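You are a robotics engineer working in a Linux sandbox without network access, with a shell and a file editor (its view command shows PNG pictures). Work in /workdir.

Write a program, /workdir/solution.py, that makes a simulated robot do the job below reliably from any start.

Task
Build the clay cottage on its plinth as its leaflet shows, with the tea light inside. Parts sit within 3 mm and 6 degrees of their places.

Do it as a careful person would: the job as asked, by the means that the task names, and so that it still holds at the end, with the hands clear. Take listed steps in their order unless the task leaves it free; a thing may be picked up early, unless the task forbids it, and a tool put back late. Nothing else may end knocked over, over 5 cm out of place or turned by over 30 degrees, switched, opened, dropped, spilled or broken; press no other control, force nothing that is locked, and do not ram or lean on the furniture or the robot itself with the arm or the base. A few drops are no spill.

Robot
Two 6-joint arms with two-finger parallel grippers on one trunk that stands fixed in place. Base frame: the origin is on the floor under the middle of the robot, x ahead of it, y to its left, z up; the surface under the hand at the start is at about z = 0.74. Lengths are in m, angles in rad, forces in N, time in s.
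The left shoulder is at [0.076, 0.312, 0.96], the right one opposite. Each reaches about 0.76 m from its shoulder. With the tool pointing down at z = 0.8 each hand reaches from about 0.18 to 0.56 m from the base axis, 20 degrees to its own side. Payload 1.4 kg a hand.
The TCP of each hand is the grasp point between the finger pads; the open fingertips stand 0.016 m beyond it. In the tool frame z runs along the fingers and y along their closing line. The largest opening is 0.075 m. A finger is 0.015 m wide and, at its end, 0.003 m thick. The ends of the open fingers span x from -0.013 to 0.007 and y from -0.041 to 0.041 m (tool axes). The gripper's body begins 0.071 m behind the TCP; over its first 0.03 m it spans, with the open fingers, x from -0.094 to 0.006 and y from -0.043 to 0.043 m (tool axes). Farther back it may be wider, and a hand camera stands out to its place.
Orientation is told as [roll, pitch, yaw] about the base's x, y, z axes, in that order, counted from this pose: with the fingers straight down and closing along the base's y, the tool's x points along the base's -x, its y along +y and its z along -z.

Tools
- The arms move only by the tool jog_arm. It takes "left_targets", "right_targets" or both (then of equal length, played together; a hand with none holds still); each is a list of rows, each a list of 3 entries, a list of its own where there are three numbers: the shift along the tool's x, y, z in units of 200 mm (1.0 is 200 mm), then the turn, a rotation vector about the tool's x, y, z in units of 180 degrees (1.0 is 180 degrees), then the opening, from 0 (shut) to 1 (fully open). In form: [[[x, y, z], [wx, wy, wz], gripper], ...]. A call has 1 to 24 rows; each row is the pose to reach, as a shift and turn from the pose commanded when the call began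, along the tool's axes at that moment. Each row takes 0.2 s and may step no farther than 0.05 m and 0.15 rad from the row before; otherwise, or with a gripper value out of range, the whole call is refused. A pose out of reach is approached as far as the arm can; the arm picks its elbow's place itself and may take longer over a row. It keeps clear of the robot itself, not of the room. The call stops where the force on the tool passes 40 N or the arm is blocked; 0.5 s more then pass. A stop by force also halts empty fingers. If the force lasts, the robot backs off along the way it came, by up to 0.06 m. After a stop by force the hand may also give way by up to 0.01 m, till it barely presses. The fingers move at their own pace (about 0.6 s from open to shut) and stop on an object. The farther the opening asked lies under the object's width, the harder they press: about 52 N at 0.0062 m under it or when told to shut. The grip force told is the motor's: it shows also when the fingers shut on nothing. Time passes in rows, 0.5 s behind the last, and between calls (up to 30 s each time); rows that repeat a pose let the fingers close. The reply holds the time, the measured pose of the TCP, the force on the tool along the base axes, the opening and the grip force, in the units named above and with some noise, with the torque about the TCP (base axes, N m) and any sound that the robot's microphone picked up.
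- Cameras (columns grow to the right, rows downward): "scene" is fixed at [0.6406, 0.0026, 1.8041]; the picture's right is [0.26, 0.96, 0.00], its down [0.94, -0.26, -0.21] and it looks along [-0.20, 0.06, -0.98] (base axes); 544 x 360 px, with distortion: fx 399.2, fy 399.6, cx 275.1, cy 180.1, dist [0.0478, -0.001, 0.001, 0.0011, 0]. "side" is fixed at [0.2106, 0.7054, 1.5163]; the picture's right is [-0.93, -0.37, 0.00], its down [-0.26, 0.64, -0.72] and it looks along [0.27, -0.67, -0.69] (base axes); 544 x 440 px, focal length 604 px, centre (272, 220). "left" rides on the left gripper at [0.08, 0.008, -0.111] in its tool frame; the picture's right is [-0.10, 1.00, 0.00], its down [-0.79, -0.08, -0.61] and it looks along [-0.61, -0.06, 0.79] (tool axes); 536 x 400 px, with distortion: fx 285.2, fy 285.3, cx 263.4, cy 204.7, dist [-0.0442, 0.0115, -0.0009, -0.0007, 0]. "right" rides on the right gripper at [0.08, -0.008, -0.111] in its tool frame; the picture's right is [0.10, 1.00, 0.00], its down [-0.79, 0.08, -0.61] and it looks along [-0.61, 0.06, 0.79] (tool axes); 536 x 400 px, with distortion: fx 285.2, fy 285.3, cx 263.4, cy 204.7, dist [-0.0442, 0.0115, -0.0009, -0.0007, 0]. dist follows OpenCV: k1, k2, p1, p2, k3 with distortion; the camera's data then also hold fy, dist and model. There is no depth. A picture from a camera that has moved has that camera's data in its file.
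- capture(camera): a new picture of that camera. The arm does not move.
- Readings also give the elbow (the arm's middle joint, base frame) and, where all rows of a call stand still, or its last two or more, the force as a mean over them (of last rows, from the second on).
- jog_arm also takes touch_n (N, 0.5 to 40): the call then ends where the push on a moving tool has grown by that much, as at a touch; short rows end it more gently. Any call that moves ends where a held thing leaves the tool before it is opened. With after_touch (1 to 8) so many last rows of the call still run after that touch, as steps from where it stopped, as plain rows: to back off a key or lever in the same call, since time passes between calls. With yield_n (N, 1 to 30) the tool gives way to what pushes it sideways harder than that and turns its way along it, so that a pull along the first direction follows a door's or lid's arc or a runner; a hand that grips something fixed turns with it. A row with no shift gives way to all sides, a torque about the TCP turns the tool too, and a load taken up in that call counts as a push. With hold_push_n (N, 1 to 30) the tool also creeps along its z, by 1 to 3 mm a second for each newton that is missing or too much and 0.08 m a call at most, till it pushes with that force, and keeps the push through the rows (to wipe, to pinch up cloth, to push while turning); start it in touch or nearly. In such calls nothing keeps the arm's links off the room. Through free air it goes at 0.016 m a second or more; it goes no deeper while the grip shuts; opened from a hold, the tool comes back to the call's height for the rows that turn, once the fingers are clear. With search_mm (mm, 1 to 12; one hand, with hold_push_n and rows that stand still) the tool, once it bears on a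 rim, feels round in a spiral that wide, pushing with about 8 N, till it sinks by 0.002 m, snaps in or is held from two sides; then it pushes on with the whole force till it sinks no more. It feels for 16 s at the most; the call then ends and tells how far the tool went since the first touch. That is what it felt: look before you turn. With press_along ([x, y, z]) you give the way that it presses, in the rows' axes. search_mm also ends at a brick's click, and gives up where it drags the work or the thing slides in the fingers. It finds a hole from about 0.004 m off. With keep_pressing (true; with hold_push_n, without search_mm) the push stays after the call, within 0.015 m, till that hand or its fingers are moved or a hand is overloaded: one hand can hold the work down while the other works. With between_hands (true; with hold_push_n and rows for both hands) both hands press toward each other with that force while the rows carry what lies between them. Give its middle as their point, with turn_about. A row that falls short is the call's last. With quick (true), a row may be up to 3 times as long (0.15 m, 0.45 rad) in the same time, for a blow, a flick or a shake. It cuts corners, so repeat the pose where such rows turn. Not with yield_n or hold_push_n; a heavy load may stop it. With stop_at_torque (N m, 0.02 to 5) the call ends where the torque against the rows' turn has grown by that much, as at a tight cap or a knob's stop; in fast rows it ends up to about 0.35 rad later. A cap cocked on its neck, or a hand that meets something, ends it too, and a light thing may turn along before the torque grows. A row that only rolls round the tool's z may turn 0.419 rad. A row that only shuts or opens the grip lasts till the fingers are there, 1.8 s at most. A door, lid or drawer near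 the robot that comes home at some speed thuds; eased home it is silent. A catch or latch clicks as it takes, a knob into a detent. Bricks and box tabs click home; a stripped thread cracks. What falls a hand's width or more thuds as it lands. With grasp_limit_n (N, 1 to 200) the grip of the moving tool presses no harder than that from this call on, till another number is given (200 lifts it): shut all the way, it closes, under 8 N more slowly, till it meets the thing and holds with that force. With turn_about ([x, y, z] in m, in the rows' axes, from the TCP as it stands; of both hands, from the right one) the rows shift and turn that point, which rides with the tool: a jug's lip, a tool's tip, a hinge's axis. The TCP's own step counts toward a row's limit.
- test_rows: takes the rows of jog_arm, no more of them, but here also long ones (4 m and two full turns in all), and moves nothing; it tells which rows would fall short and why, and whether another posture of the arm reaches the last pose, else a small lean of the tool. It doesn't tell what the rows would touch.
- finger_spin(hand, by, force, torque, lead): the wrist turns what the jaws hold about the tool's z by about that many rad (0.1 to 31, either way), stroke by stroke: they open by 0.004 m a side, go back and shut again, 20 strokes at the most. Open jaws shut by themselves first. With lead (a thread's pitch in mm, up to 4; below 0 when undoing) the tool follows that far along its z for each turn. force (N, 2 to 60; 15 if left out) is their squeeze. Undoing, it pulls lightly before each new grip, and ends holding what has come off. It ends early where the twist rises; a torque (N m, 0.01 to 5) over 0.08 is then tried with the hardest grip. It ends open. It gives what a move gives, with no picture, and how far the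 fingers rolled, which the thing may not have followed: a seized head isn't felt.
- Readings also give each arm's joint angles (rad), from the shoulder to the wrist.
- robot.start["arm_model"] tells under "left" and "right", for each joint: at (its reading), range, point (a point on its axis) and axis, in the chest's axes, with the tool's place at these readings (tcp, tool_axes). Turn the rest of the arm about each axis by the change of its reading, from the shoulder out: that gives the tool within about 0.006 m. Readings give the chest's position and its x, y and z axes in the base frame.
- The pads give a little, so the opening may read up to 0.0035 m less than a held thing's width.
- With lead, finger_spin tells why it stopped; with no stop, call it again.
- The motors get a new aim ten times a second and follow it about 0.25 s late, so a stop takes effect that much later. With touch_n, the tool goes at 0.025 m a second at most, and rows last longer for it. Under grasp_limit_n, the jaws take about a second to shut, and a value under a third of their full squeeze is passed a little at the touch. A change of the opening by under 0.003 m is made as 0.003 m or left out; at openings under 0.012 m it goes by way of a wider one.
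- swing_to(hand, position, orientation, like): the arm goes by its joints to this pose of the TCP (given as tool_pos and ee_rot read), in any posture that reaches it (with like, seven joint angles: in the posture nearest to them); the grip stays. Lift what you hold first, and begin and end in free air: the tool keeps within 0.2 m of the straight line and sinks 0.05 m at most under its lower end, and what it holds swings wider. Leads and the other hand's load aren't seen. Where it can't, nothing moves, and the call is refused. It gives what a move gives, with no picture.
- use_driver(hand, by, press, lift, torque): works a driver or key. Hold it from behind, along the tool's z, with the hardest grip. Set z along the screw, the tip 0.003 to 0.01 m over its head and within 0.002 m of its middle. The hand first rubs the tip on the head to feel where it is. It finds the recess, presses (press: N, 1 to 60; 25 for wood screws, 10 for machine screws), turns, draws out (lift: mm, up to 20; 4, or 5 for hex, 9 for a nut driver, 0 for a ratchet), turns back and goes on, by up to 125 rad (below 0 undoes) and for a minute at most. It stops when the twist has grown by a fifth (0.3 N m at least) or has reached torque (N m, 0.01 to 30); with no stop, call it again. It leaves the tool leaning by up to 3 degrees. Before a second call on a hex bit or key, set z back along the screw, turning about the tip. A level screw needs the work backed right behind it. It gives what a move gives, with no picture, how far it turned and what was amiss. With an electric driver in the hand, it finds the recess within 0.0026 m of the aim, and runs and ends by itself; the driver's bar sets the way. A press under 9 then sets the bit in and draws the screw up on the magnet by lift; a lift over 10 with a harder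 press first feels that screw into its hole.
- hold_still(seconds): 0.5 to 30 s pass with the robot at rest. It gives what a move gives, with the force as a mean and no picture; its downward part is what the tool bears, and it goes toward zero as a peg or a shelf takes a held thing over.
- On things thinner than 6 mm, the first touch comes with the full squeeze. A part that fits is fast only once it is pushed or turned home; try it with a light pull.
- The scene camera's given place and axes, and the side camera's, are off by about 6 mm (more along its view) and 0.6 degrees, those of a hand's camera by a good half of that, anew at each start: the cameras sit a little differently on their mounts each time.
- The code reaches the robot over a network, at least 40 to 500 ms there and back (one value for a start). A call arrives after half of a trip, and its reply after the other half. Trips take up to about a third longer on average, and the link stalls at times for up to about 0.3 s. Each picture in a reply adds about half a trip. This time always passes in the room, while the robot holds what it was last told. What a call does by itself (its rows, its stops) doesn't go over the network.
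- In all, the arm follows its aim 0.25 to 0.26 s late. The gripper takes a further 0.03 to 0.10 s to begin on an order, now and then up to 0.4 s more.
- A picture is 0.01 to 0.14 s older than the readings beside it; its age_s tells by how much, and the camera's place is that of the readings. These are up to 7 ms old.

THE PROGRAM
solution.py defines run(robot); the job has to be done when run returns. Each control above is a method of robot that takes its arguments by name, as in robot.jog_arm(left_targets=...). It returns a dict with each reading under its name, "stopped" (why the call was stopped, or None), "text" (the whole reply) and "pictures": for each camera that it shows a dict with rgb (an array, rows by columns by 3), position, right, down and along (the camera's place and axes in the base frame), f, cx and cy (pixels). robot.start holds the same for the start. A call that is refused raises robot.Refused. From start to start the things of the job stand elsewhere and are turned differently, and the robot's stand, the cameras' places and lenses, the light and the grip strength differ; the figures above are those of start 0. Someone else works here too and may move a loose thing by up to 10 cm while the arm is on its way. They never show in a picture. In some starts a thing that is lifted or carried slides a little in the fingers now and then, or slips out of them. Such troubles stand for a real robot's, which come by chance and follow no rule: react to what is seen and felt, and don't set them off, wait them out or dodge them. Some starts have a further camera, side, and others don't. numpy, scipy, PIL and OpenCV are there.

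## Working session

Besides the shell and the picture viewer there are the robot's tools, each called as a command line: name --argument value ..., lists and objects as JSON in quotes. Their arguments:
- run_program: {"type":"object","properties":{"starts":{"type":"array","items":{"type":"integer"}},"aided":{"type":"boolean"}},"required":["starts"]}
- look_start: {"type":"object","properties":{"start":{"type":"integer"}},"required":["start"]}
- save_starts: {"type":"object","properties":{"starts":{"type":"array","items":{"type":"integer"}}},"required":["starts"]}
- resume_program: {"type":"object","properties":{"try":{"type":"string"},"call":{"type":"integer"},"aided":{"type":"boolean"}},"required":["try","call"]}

Start 0 reads:
t: 0.0
left_tool_pos: [0.2506, 0.4772, 0.9604]
left_ee_rot: [0.019, 0.002, 0.001]
left_ft_force: [0.4, 0.6, 0.1]
left_wrist_torque: [0.01, 0.04, 0.02]
left_grip_width: 0.0749
left_grip_force: 0.1
left_joint angles: [-0.639, 0.077, 0.0, 1.824, 1.23, 1.587, -0.637]
left_elbow: [0.0932, 0.324, 1.223]
right_tool_pos: [0.3164, -0.1096, 0.9611]
right_ee_rot: [-0.003, -0.003, 0.002]
right_ft_force: [0.8, 0.1, 0.4]
right_wrist_torque: [0.03, -0.02, -0.01]
right_grip_width: 0.0749
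right_grip_force: 0.0
right_joint angles: [0.569, 0.321, 0.0, 1.525, 1.293, 1.576, 0.565]
right_elbow: [0.147, -0.244, 1.21]
chest position: [0.0002, 0.0001, 0.96]
chest axes: [[1.0, -0.0004, 0.0], [0.0004, 1.0, 0.0], [0.0, 0.0, 1.0]]
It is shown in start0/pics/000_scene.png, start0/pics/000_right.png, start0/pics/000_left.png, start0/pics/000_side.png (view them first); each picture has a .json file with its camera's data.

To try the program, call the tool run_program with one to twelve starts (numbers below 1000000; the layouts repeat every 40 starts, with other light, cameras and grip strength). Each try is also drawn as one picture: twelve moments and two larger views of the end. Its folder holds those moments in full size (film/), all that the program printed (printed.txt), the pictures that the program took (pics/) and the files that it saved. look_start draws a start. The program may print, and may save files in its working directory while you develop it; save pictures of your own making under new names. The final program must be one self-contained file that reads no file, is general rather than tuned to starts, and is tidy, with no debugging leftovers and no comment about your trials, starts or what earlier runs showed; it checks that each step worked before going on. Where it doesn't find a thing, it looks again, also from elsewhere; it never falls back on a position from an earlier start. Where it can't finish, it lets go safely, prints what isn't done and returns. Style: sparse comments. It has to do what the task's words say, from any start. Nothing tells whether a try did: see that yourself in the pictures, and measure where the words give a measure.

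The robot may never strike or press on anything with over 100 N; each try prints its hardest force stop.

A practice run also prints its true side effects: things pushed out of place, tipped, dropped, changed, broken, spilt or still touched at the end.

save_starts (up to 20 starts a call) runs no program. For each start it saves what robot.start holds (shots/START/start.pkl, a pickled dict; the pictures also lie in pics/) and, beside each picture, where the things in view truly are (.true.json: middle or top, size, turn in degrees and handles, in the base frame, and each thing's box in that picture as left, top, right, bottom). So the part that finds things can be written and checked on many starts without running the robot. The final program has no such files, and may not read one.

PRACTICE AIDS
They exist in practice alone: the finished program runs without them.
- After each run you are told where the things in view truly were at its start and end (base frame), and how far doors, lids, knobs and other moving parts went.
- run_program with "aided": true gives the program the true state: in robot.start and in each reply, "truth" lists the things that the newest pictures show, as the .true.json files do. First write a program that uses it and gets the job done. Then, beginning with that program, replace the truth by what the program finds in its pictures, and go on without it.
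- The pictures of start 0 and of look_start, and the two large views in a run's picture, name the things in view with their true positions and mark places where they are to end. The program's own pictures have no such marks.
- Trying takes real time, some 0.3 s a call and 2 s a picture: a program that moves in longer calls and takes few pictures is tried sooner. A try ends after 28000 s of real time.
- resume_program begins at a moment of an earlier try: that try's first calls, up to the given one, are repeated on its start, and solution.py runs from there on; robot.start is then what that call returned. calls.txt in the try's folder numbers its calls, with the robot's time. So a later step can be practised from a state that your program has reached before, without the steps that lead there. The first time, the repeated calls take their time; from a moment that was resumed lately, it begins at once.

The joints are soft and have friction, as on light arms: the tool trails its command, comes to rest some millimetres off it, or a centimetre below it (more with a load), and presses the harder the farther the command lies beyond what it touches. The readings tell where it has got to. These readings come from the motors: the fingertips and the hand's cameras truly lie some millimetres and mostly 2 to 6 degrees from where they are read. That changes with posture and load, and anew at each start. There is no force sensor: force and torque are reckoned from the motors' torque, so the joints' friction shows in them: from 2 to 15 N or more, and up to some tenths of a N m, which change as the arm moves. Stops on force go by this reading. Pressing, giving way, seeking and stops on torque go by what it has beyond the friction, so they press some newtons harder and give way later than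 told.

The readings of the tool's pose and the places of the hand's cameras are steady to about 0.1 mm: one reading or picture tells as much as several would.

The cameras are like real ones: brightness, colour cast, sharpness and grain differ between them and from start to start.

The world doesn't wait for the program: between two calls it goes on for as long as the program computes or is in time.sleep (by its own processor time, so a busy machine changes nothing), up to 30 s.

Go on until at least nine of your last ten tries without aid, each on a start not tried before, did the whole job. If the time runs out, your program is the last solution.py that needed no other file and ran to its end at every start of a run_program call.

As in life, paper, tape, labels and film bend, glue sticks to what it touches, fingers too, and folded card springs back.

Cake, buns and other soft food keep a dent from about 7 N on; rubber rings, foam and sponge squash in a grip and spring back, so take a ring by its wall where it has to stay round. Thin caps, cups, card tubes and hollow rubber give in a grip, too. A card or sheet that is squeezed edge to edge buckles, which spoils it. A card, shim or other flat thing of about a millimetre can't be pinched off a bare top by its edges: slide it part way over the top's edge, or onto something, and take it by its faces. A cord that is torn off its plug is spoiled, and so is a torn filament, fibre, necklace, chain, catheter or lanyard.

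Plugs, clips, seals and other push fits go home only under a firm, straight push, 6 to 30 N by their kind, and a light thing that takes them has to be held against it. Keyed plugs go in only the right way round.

```bash
cd /workdir; ls -laR . | head -50; for f in start0/pics/*.json; do echo $f; cat $f; echo; done; nproc; python3 -V
```

```text
.:
total 16
drwxr-xr-x  4 agent agent 4096 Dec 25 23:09 .
drwxr-xr-x 22 root  root  4096 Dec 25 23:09 ..
drwxr-xr-x  2 agent agent 4096 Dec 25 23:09 pics
drwxr-xr-x  3 agent agent 4096 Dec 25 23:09 start0

./pics:
total 8
drwxr-xr-x 2 agent agent 4096 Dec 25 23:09 .
drwxr-xr-x 4 agent agent 4096 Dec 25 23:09 ..

./start0:
total 12
drwxr-xr-x 3 agent agent 4096 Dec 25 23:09 .
drwxr-xr-x 4 agent agent 4096 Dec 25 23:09 ..
drwxr-xr-x 2 agent agent 4096 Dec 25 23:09 pics

./start0/pics:
total 1328
drwxr-xr-x 2 agent agent   4096 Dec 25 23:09 .
drwxr-xr-x 3 agent agent   4096 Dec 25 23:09 ..
-rw-r--r-- 1 agent agent    279 Jan  1  1970 000_left.json
-rw-r--r-- 1 agent agent 254483 Jan  1  1970 000_left.png
-rw-r--r-- 1 agent agent    278 Jan  1  1970 000_right.json
-rw-r--r-- 1 agent agent 351018 Jan  1  1970 000_right.png
-rw-r--r-- 1 agent agent    272 Jan  1  1970 000_scene.json
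-rw-r--r-- 1 agent agent 331739 Jan  1  1970 000_scene.png
-rw-r--r-- 1 agent agent    198 Jan  1  1970 000_side.json
-rw-r--r-- 1 agent agent 390891 Jan  1  1970 000_side.png
start0/pics/000_left.json
{"position": [0.1699, 0.4819, 1.0712], "right": [0.0965, 0.9951, 0.0199], "down": [0.7879, -0.0887, 0.6093], "along": [0.6081, -0.0432, -0.7926], "f": 285.2, "cx": 263.4, "cy": 204.7, "fy": 285.3, "dist": [-0.0442, 0.0115, -0.0009, -0.0007, 0], "model": "radial", "age_s": 0.088}
start0/pics/000_right.json
{"position": [0.2367, -0.1173, 1.0716], "right": [-0.0992, 0.995, -0.0023], "down": [0.7845, 0.0796, 0.615], "along": [0.6121, 0.0593, -0.7886], "f": 285.2, "cx": 263.4, "cy": 204.7, "fy": 285.3, "dist": [-0.0442, 0.0115, -0.0009, -0.0007, 0], "model": "radial", "age_s": 0.082}
start0/pics/000_scene.json
{"position": [0.6406, 0.0026, 1.8041], "right": [0.2641, 0.9645, 0.0], "down": [0.9428, -0.2582, -0.211], "along": [-0.2035, 0.0557, -0.9775], "f": 399.2, "cx": 275.1, "cy": 180.1, "fy": 399.6, "dist": [0.0478, -0.001, 0.001, 0.0011, 0], "model": "radial", "age_s": 0.085}
start0/pics/000_side.json
{"position": [0.2106, 0.7054, 1.5163], "right": [-0.9285, -0.3712, 0.0], "down": [-0.2557, 0.6396, -0.725], "along": [0.2691, -0.6731, -0.6888], "f": 604.4, "cx": 272.0, "cy": 220.0, "age_s": 0.087}
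2
Python 3.13.15
```

View /workdir/start0/pics/000_scene.png

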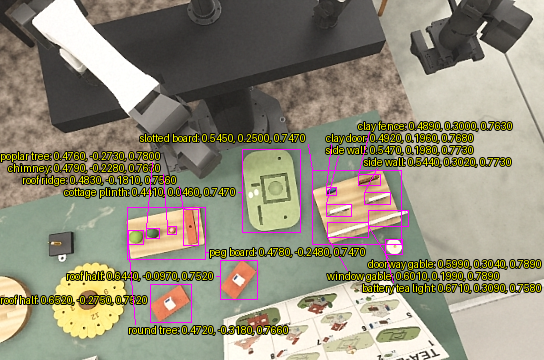

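View /workdir/start0/pics/000_right.png

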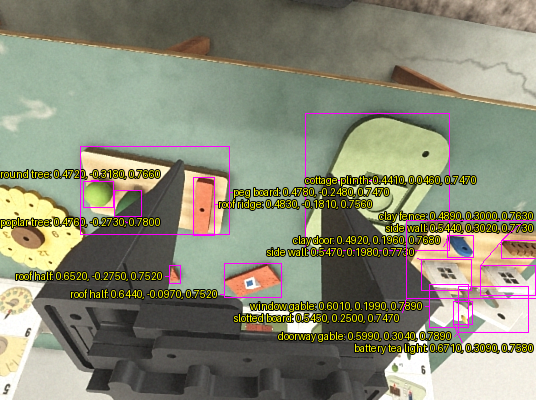

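View /workdir/start0/pics/000_left.png

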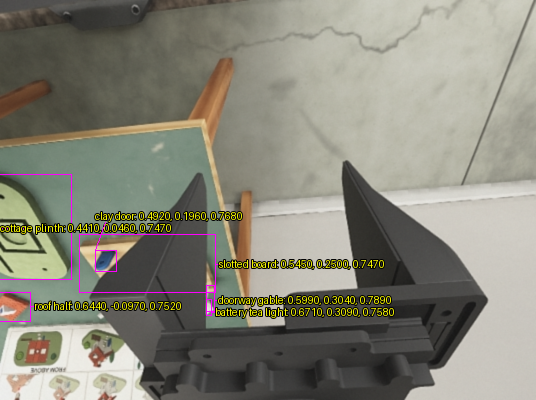

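View /workdir/start0/pics/000_side.png

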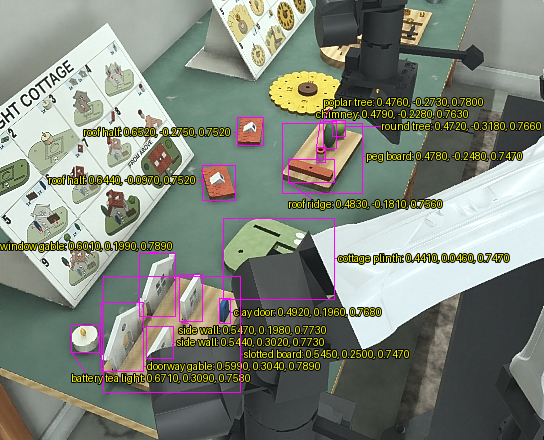

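save_starts --starts '[0,1,2,3,4,5,6,7,8,9,10,11,12,13,14,15,16,17,18,19]'

```text
shots/0: start.pkl, pics/000_scene.true.json, pics/000_right.true.json, pics/000_left.true.json, pics/000_side.true.json
shots/1: start.pkl, pics/000_scene.true.json, pics/000_right.true.json, pics/000_left.true.json, pics/000_side.true.json
shots/2: start.pkl, pics/000_scene.true.json, pics/000_right.true.json, pics/000_left.true.json, pics/000_side.true.json
shots/3: start.pkl, pics/000_scene.true.json, pics/000_right.true.json, pics/000_left.true.json, pics/000_side.true.json
shots/4: start.pkl, pics/000_scene.true.json, pics/000_right.true.json, pics/000_left.true.json, pics/000_side.true.json
shots/5: start.pkl, pics/000_scene.true.json, pics/000_right.true.json, pics/000_left.true.json, pics/000_side.true.json
shots/6: start.pkl, pics/000_scene.true.json, pics/000_right.true.json, pics/000_left.true.json, pics/000_side.true.json
shots/7: start.pkl, pics/000_scene.true.json, pics/000_right.true.json, pics/000_left.true.json, pics/000_side.true.json
shots/8: start.pkl, pics/000_scene.true.json, pics/000_right.true.json, pics/000_left.true.json, pics/000_side.true.json
shots/9: start.pkl, pics/000_scene.true.json, pics/000_right.true.json, pics/000_left.true.json, pics/000_side.true.json
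shots/10: start.pkl, pics/000_scene.true.json, pics/000_right.true.json, pics/000_left.true.json, pics/000_side.true.json
shots/11: start.pkl, pics/000_scene.true.json, pics/000_right.true.json, pics/000_left.true.json, pics/000_side.true.json
shots/12: start.pkl, pics/000_scene.true.json, pics/000_right.true.json, pics/000_left.true.json, pics/000_side.true.json
shots/13: start.pkl, pics/000_scene.true.json, pics/000_right.true.json, pics/000_left.true.json, pics/000_side.true.json
shots/14: start.pkl, pics/000_scene.true.json, pics/000_right.true.json, pics/000_left.true.json, pics/000_side.true.json
shots/15: start.pkl, pics/000_scene.true.json, pics/000_right.true.json, pics/000_left.true.json, pics/000_side.true.json
shots/16: start.pkl, pics/000_scene.true.json, pics/000_right.true.json, pics/000_left.true.json, pics/000_side.true.json
shots/17: start.pkl, pics/000_scene.true.json, pics/000_right.true.json, pics/000_left.true.json, pics/000_side.true.json
shots/18: start.pkl, pics/000_scene.true.json, pics/000_right.true.json, pics/000_left.true.json, pics/000_side.true.json
shots/19: start.pkl, pics/000_scene.true.json, pics/000_right.true.json, pics/000_left.true.json, pics/000_side.true.json
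```

look_start --start 1

```text
t: 0.0
left_tool_pos: [0.2496, 0.4774, 1.0183]
left_ee_rot: [0.014, 0.003, 0.0]
left_ft_force: [-0.2, -0.5, 0.3]
left_wrist_torque: [0.0, -0.01, 0.02]
left_grip_width: 0.0749
left_grip_force: 0.1
left_joint angles: [-0.642, 0.084, 0.0, 1.587, 1.466, 1.583, -0.642]
left_elbow: [0.0939, 0.325, 1.223]
right_tool_pos: [0.3121, -0.1211, 0.9813]
right_ee_rot: [-0.003, -0.002, 0.002]
right_ft_force: [0.5, -0.6, -0.4]
right_wrist_torque: [-0.02, 0.06, -0.01]
right_grip_width: 0.0749
right_grip_force: 0.1
right_joint angles: [0.546, 0.283, 0.0, 1.496, 1.363, 1.574, 0.545]
right_elbow: [0.1402, -0.2512, 1.2129]
chest position: [0.0001, -0.0002, 0.96]
chest axes: [[1.0, -0.0004, 0.0], [0.0004, 1.0, 0.0], [0.0, 0.0, 1.0]]
pictures: runs/002_start1/pics/000_scene.png, runs/002_start1/pics/000_right.png, runs/002_start1/pics/000_left.png, runs/002_start1/pics/000_side.png
```

save_starts --starts '[20,21,22,23,24,25,26,27,28,29,30,31,32,33,34,35,36,37,38,39]'

```text
shots/20: start.pkl, pics/000_scene.true.json, pics/000_right.true.json, pics/000_left.true.json, pics/000_side.true.json
shots/21: start.pkl, pics/000_scene.true.json, pics/000_right.true.json, pics/000_left.true.json, pics/000_side.true.json
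shots/22: start.pkl, pics/000_scene.true.json, pics/000_right.true.json, pics/000_left.true.json, pics/000_side.true.json
shots/23: start.pkl, pics/000_scene.true.json, pics/000_right.true.json, pics/000_left.true.json, pics/000_side.true.json
shots/24: start.pkl, pics/000_scene.true.json, pics/000_right.true.json, pics/000_left.true.json, pics/000_side.true.json
shots/25: start.pkl, pics/000_scene.true.json, pics/000_right.true.json, pics/000_left.true.json, pics/000_side.true.json
shots/26: start.pkl, pics/000_scene.true.json, pics/000_right.true.json, pics/000_left.true.json, pics/000_side.true.json
shots/27: start.pkl, pics/000_scene.true.json, pics/000_right.true.json, pics/000_left.true.json, pics/000_side.true.json
shots/28: start.pkl, pics/000_scene.true.json, pics/000_right.true.json, pics/000_left.true.json, pics/000_side.true.json
shots/29: start.pkl, pics/000_scene.true.json, pics/000_right.true.json, pics/000_left.true.json, pics/000_side.true.json
shots/30: start.pkl, pics/000_scene.true.json, pics/000_right.true.json, pics/000_left.true.json, pics/000_side.true.json
shots/31: start.pkl, pics/000_scene.true.json, pics/000_right.true.json, pics/000_left.true.json, pics/000_side.true.json
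shots/32: start.pkl, pics/000_scene.true.json, pics/000_right.true.json, pics/000_left.true.json, pics/000_side.true.json
shots/33: start.pkl, pics/000_scene.true.json, pics/000_right.true.json, pics/000_left.true.json, pics/000_side.true.json
shots/34: start.pkl, pics/000_scene.true.json, pics/000_right.true.json, pics/000_left.true.json, pics/000_side.true.json
shots/35: start.pkl, pics/000_scene.true.json, pics/000_right.true.json, pics/000_left.true.json, pics/000_side.true.json
shots/36: start.pkl, pics/000_scene.true.json, pics/000_right.true.json, pics/000_left.true.json, pics/000_side.true.json
shots/37: start.pkl, pics/000_scene.true.json, pics/000_right.true.json, pics/000_left.true.json, pics/000_side.true.json
shots/38: start.pkl, pics/000_scene.true.json, pics/000_right.true.json, pics/000_left.true.json, pics/000_side.true.json
shots/39: start.pkl, pics/000_scene.true.json, pics/000_right.true.json, pics/000_left.true.json, pics/000_side.true.json
```

```bash
cd /workdir; ls shots/0 shots/0/pics; cat shots/0/pics/000_scene.true.json; echo; python3 -c "
import pickle
d=pickle.load(open('shots/0/start.pkl','rb'))
for k,v in d.items():
    if k!='pictures': print(k,v)
for k,v in d['pictures'].items(): print(k,{a:(b if a!='rgb' else b.shape) for a,b in v.items()})
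"; pip list 2>/dev/null; free -g; which gcc g++ cc
```

```text
shots/0:
pics
start.pkl

shots/0/pics:
000_left.json
000_left.png
000_left.true.json
000_right.json
000_right.png
000_right.true.json
000_scene.json
000_scene.png
000_scene.true.json
000_side.json
000_side.png
000_side.true.json
{"time_s": 0.0, "things": [{"name": "cottage plinth", "centre": [0.441, 0.046, 0.747], "size": [0.215, 0.136, 0.014], "yaw": -8.0, "tilt": 0, "foot_top_z": [0.74, 0.754], "box": [242, 149, 300, 232]}, {"name": "doorway gable", "centre": [0.599, 0.304, 0.789], "size": [0.105, 0.008, 0.086], "yaw": -88.0, "tilt": 0, "foot_top_z": [0.746, 0.833], "box": [368, 210, 408, 226]}, {"name": "window gable", "centre": [0.601, 0.199, 0.789], "size": [0.105, 0.008, 0.086], "yaw": -88.0, "tilt": 0, "foot_top_z": [0.746, 0.832], "box": [327, 222, 368, 237]}, {"name": "side wall", "centre": [0.544, 0.302, 0.773], "size": [0.056, 0.008, 0.055], "yaw": -88.0, "tilt": 0, "foot_top_z": [0.746, 0.801], "box": [364, 192, 390, 204]}, {"name": "side wall", "centre": [0.547, 0.198, 0.773], "size": [0.056, 0.008, 0.055], "yaw": -88.0, "tilt": 0, "foot_top_z": [0.746, 0.801], "box": [326, 204, 351, 216]}, {"name": "clay door", "centre": [0.492, 0.196, 0.768], "size": [0.022, 0.007, 0.045], "yaw": -88.0, "tilt": 0, "foot_top_z": [0.746, 0.791], "box": [326, 187, 336, 195]}, {"name": "clay fence", "centre": [0.489, 0.3, 0.763], "size": [0.052, 0.007, 0.034], "yaw": -88.0, "tilt": 0, "foot_top_z": [0.746, 0.78], "box": [358, 174, 380, 185]}, {"name": "roof half", "centre": [0.644, -0.097, 0.752], "size": [0.049, 0.088, 0.023], "yaw": -143.0, "tilt": 0, "foot_top_z": [0.74, 0.763], "box": [220, 260, 257, 299]}, {"name": "roof half", "centre": [0.652, -0.275, 0.752], "size": [0.049, 0.088, 0.023], "yaw": -162.0, "tilt":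 0, "foot_top_z": [0.74, 0.763], "box": [150, 284, 191, 322]}, {"name": "roof ridge", "centre": [0.483, -0.181, 0.756], "size": [0.022, 0.088, 0.021], "yaw": -94.0, "tilt": 0, "foot_top_z": [0.746, 0.767], "box": [183, 209, 198, 245]}, {"name": "chimney", "centre": [0.479, -0.228, 0.763], "size": [0.019, 0.019, 0.032], "yaw": -94.0, "tilt": 0, "foot_top_z": [0.747, 0.779], "box": [167, 226, 176, 234]}, {"name": "poplar tree", "centre": [0.476, -0.273, 0.78], "size": [0.025, 0.025, 0.072], "yaw": -94.0, "tilt": 0, "foot_top_z": [0.744, 0.816], "box": [146, 228, 159, 238]}, {"name": "round tree", "centre": [0.472, -0.318, 0.766], "size": [0.033, 0.033, 0.044], "yaw": -94.0, "tilt": 0, "foot_top_z": [0.744, 0.788], "box": [128, 230, 143, 244]}, {"name": "battery tea light", "centre": [0.671, 0.309, 0.758], "size": [0.038, 0.038, 0.036], "yaw": -79.0, "tilt": 0, "foot_top_z": [0.74, 0.776], "box": [385, 239, 402, 254]}, {"name": "peg board", "centre": [0.478, -0.248, 0.747], "size": [0.19, 0.1, 0.015], "yaw": -94.0, "tilt": 0, "foot_top_z": [0.74, 0.755], "box": [127, 207, 205, 259]}, {"name": "slotted board", "centre": [0.545, 0.25, 0.747], "size": [0.196, 0.146, 0.015], "yaw": -88.0, "tilt": 0, "foot_top_z": [0.74, 0.755], "box": [312, 170, 401, 244]}]}
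stopped None
text t: 0.0
left_tool_pos: [0.2506, 0.4772, 0.9604]
left_ee_rot: [0.019, 0.002, 0.001]
left_ft_force: [0.4, 0.6, 0.1]
left_wrist_torque: [0.01, 0.04, 0.02]
left_grip_width: 0.0749
left_grip_force: 0.1
left_joint angles: [-0.639, 0.077, 0.0, 1.824, 1.23, 1.587, -0.637]
left_elbow: [0.0932, 0.324, 1.223]
right_tool_pos: [0.3164, -0.1096, 0.9611]
right_ee_rot: [-0.003, -0.003, 0.002]
right_ft_force: [0.8, 0.1, 0.4]
right_wrist_torque: [0.03, -0.02, -0.01]
right_grip_width: 0.0749
right_grip_force: 0.0
right_joint angles: [0.569, 0.321, 0.0, 1.525, 1.293, 1.576, 0.565]
right_elbow: [0.147, -0.244, 1.21]
chest position: [0.0002, 0.0001, 0.96]
chest axes: [[1.0, -0.0004, 0.0], [0.0004, 1.0, 0.0], [0.0, 0.0, 1.0]]
t 0.0
left_tool_pos [0.2506, 0.4772, 0.9604]
left_ee_rot [0.019, 0.002, 0.001]
left_ft_force [0.4, 0.6, 0.1]
left_wrist_torque [0.01, 0.04, 0.02]
left_grip_width 0.0749
left_grip_force 0.1
left_joint angles [-0.639, 0.077, 0.0, 1.824, 1.23, 1.587, -0.637]
left_elbow [0.0932, 0.324, 1.223]
right_tool_pos [0.3164, -0.1096, 0.9611]
right_ee_rot [-0.003, -0.003, 0.002]
right_ft_force [0.8, 0.1, 0.4]
right_wrist_torque [0.03, -0.02, -0.01]
right_grip_width 0.0749
right_grip_force 0.0
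right_joint angles [0.569, 0.321, 0.0, 1.525, 1.293, 1.576, 0.565]
right_elbow [0.147, -0.244, 1.21]
chest position [0.0002, 0.0001, 0.96]
chest axes [[1.0, -0.0004, 0.0], [0.0004, 1.0, 0.0], [0.0, 0.0, 1.0]]
arm_model {'left': {'at': [-0.63862, 0.07749, 0.0, 1.82369, 1.23046, 1.58703, -0.6367], 'range': [[-2.58309, 3.01942], [-1.53589, 2.05949], [0.0, 0.0], [0.03491, 3.05433], [-1.53589, 1.53589], [0.03491, 3.10669], [-2.05949, 2.05949]], 'point': [[0.06, 0.3, -0.0409], [0.0761, 0.3119, 0.0], [0.0761, 0.3119, 0.0], [0.0925, 0.3241, 0.2632], [0.2942, 0.4738, 0.2405], [0.3265, 0.4978, 0.1669], [0.2947, 0.4749, 0.1312]], 'axis': [[0.0, 0.0, -1.0], [-0.596, 0.803, 0.0], [0.0, 0.0, 0.0], [-0.596, 0.803, 0.0], [-0.596, 0.803, 0.0], [0.8029, 0.596, 0.01], [0.0016, -0.0189, 0.9998]], 'slides': [False, False, False, False, False, False, False], 'tcp': [0.2505, 0.4773, 0.0003], 'tool_axes': [[-1.0, -0.0019, 0.0016], [-0.0019, 0.9998, 0.0189], [-0.0016, 0.0189, -0.9998]]}, 'right': {'at': [0.5681, 0.32149, 0.0, 1.52542, 1.29329, 1.57551, 0.56566], 'range': [[-2.58309, 3.01942], [-1.53589, 2.05949], [0.0, 0.0], [0.03491, 3.05433], [-1.53589, 1.53589], [0.03491, 3.10669], [-2.05949, 2.05949]], 'point': [[0.06, -0.3, -0.0409], [0.0768, -0.2892, 0.0], [0.0768, -0.2892, 0.0], [0.1472, -0.2443, 0.2505], [0.3596, -0.1087, 0.2414], [0.393, -0.0874, 0.1674], [0.3599, -0.1088, 0.1321]], 'axis': [[0.0, 0.0, 1.0], [-0.538, 0.8429, 0.0], [0.0, 0.0, 0.0], [-0.538, 0.8429, 0.0], [-0.538, 0.8429, 0.0], [-0.8429, -0.5381, -0.0013], [0.0036, -0.0034, -1.0]], 'slides': [False, False, False, False, False, False, False], 'tcp': [0.3163, -0.1093, 0.0009], 'tool_axes': [[-1.0, -0.0024, -0.0036], [-0.0024, 1.0, -0.0034], [0.0036, -0.0034, -1.0]]}}
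scene {'position': array([0.6406, 0.0026, 1.8041]), 'right': array([0.2641, 0.9645, 0.    ]), 'down': array([ 0.9428, -0.2582, -0.211 ]), 'along': array([-0.2035,  0.0557, -0.9775]), 'f': 399.2, 'cx': 275.1, 'cy': 180.1, 'fy': 399.6, 'dist': array([ 0.0478, -0.001 ,  0.001 ,  0.0011,  0.    ]), 'model': 'radial', 'age_s': 0.085, 'rgb': (360, 544, 3)}
right {'position': array([ 0.2367, -0.1173,  1.0716]), 'right': array([-0.0992,  0.995 , -0.0023]), 'down': array([0.7845, 0.0796, 0.615 ]), 'along': array([ 0.6121,  0.0593, -0.7886]), 'f': 285.2, 'cx': 263.4, 'cy': 204.7, 'fy': 285.3, 'dist': array([-0.0442,  0.0115, -0.0009, -0.0007,  0.    ]), 'model': 'radial', 'age_s': 0.082, 'rgb': (400, 536, 3)}
left {'position': array([0.1699, 0.4819, 1.0712]), 'right': array([0.0965, 0.9951, 0.0199]), 'down': array([ 0.7879, -0.0887,  0.6093]), 'along': array([ 0.6081, -0.0432, -0.7926]), 'f': 285.2, 'cx': 263.4, 'cy': 204.7, 'fy': 285.3, 'dist': array([-0.0442,  0.0115, -0.0009, -0.0007,  0.    ]), 'model': 'radial', 'age_s': 0.088, 'rgb': (400, 536, 3)}
side {'position': array([0.2106, 0.7054, 1.5163]), 'right': array([-0.9285, -0.3712,  0.    ]), 'down': array([-0.2557,  0.6396, -0.725 ]), 'along': array([ 0.2691, -0.6731, -0.6888]), 'f': 604.4, 'cx': 272.0, 'cy': 220.0, 'age_s': 0.087, 'rgb': (440, 544, 3)}
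               total        used        free      shared  buff/cache   available
Mem:               3           0           3           0           0           3
Swap:              0           0           0which: no gcc in (/usr/local/sbin:/usr/local/bin:/usr/sbin:/usr/bin:/sbin:/bin)
which: no g++ in (/usr/local/sbin:/usr/local/bin:/usr/sbin:/usr/bin:/sbin:/bin)
which: no cc in (/usr/local/sbin:/usr/local/bin:/usr/sbin:/usr/bin:/sbin:/bin)
```

View /workdir/runs/002_start1/pics/000_scene.png

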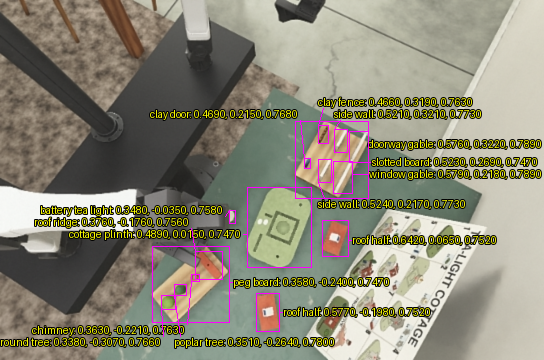

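View /workdir/runs/002_start1/pics/000_side.png

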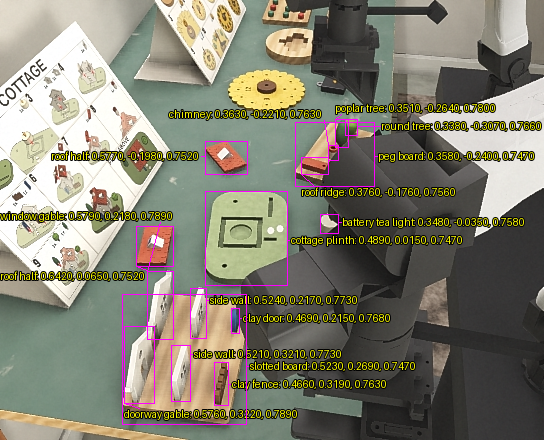

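```bash
cd /workdir; mkdir -p v; cat > mont.py <<'E'
import sys,cv2,numpy as np
def mont(files,out,cols=2,scale=1.0):
    ims=[cv2.imread(f) if isinstance(f,str) else f for f in files]
    ims=[i for i in ims if i is not None]
    ims=[cv2.resize(i,None,fx=scale,fy=scale,interpolation=cv2.INTER_CUBIC if scale>1 else cv2.INTER_AREA) for i in ims]
    h=max(i.shape[0] for i in ims);w=max(i.shape[1] for i in ims)
    rows=(len(ims)+cols-1)//cols
    o=np.zeros((rows*h,cols*w,3),np.uint8)
    for k,i in enumerate(ims):
        r,c=divmod(k,cols);o[r*h:r*h+i.shape[0],c*w:c*w+i.shape[1]]=i
    cv2.imwrite(out,o)
if __name__=='__main__':
    mont(sys.argv[4:],sys.argv[1],int(sys.argv[2]),float(sys.argv[3]))
E
python3 mont.py v/a.png 1 3 shots/0/pics/000_scene.png; python3 mont.py v/b.png 1 3 shots/0/pics/000_side.png; python3 mont.py v/c.png 3 1 shots/{1,2,3,4,5,6,7,8,9,10,11,12}/pics/000_scene.png; ls shots/*/pics/000_side.png | wc -l; python3 -c "
import cv2,scipy,numpy;print(cv2.__version__,scipy.__version__,numpy.__version__)"
```

```text
40
4.12.0 1.16.1 2.3.5
```

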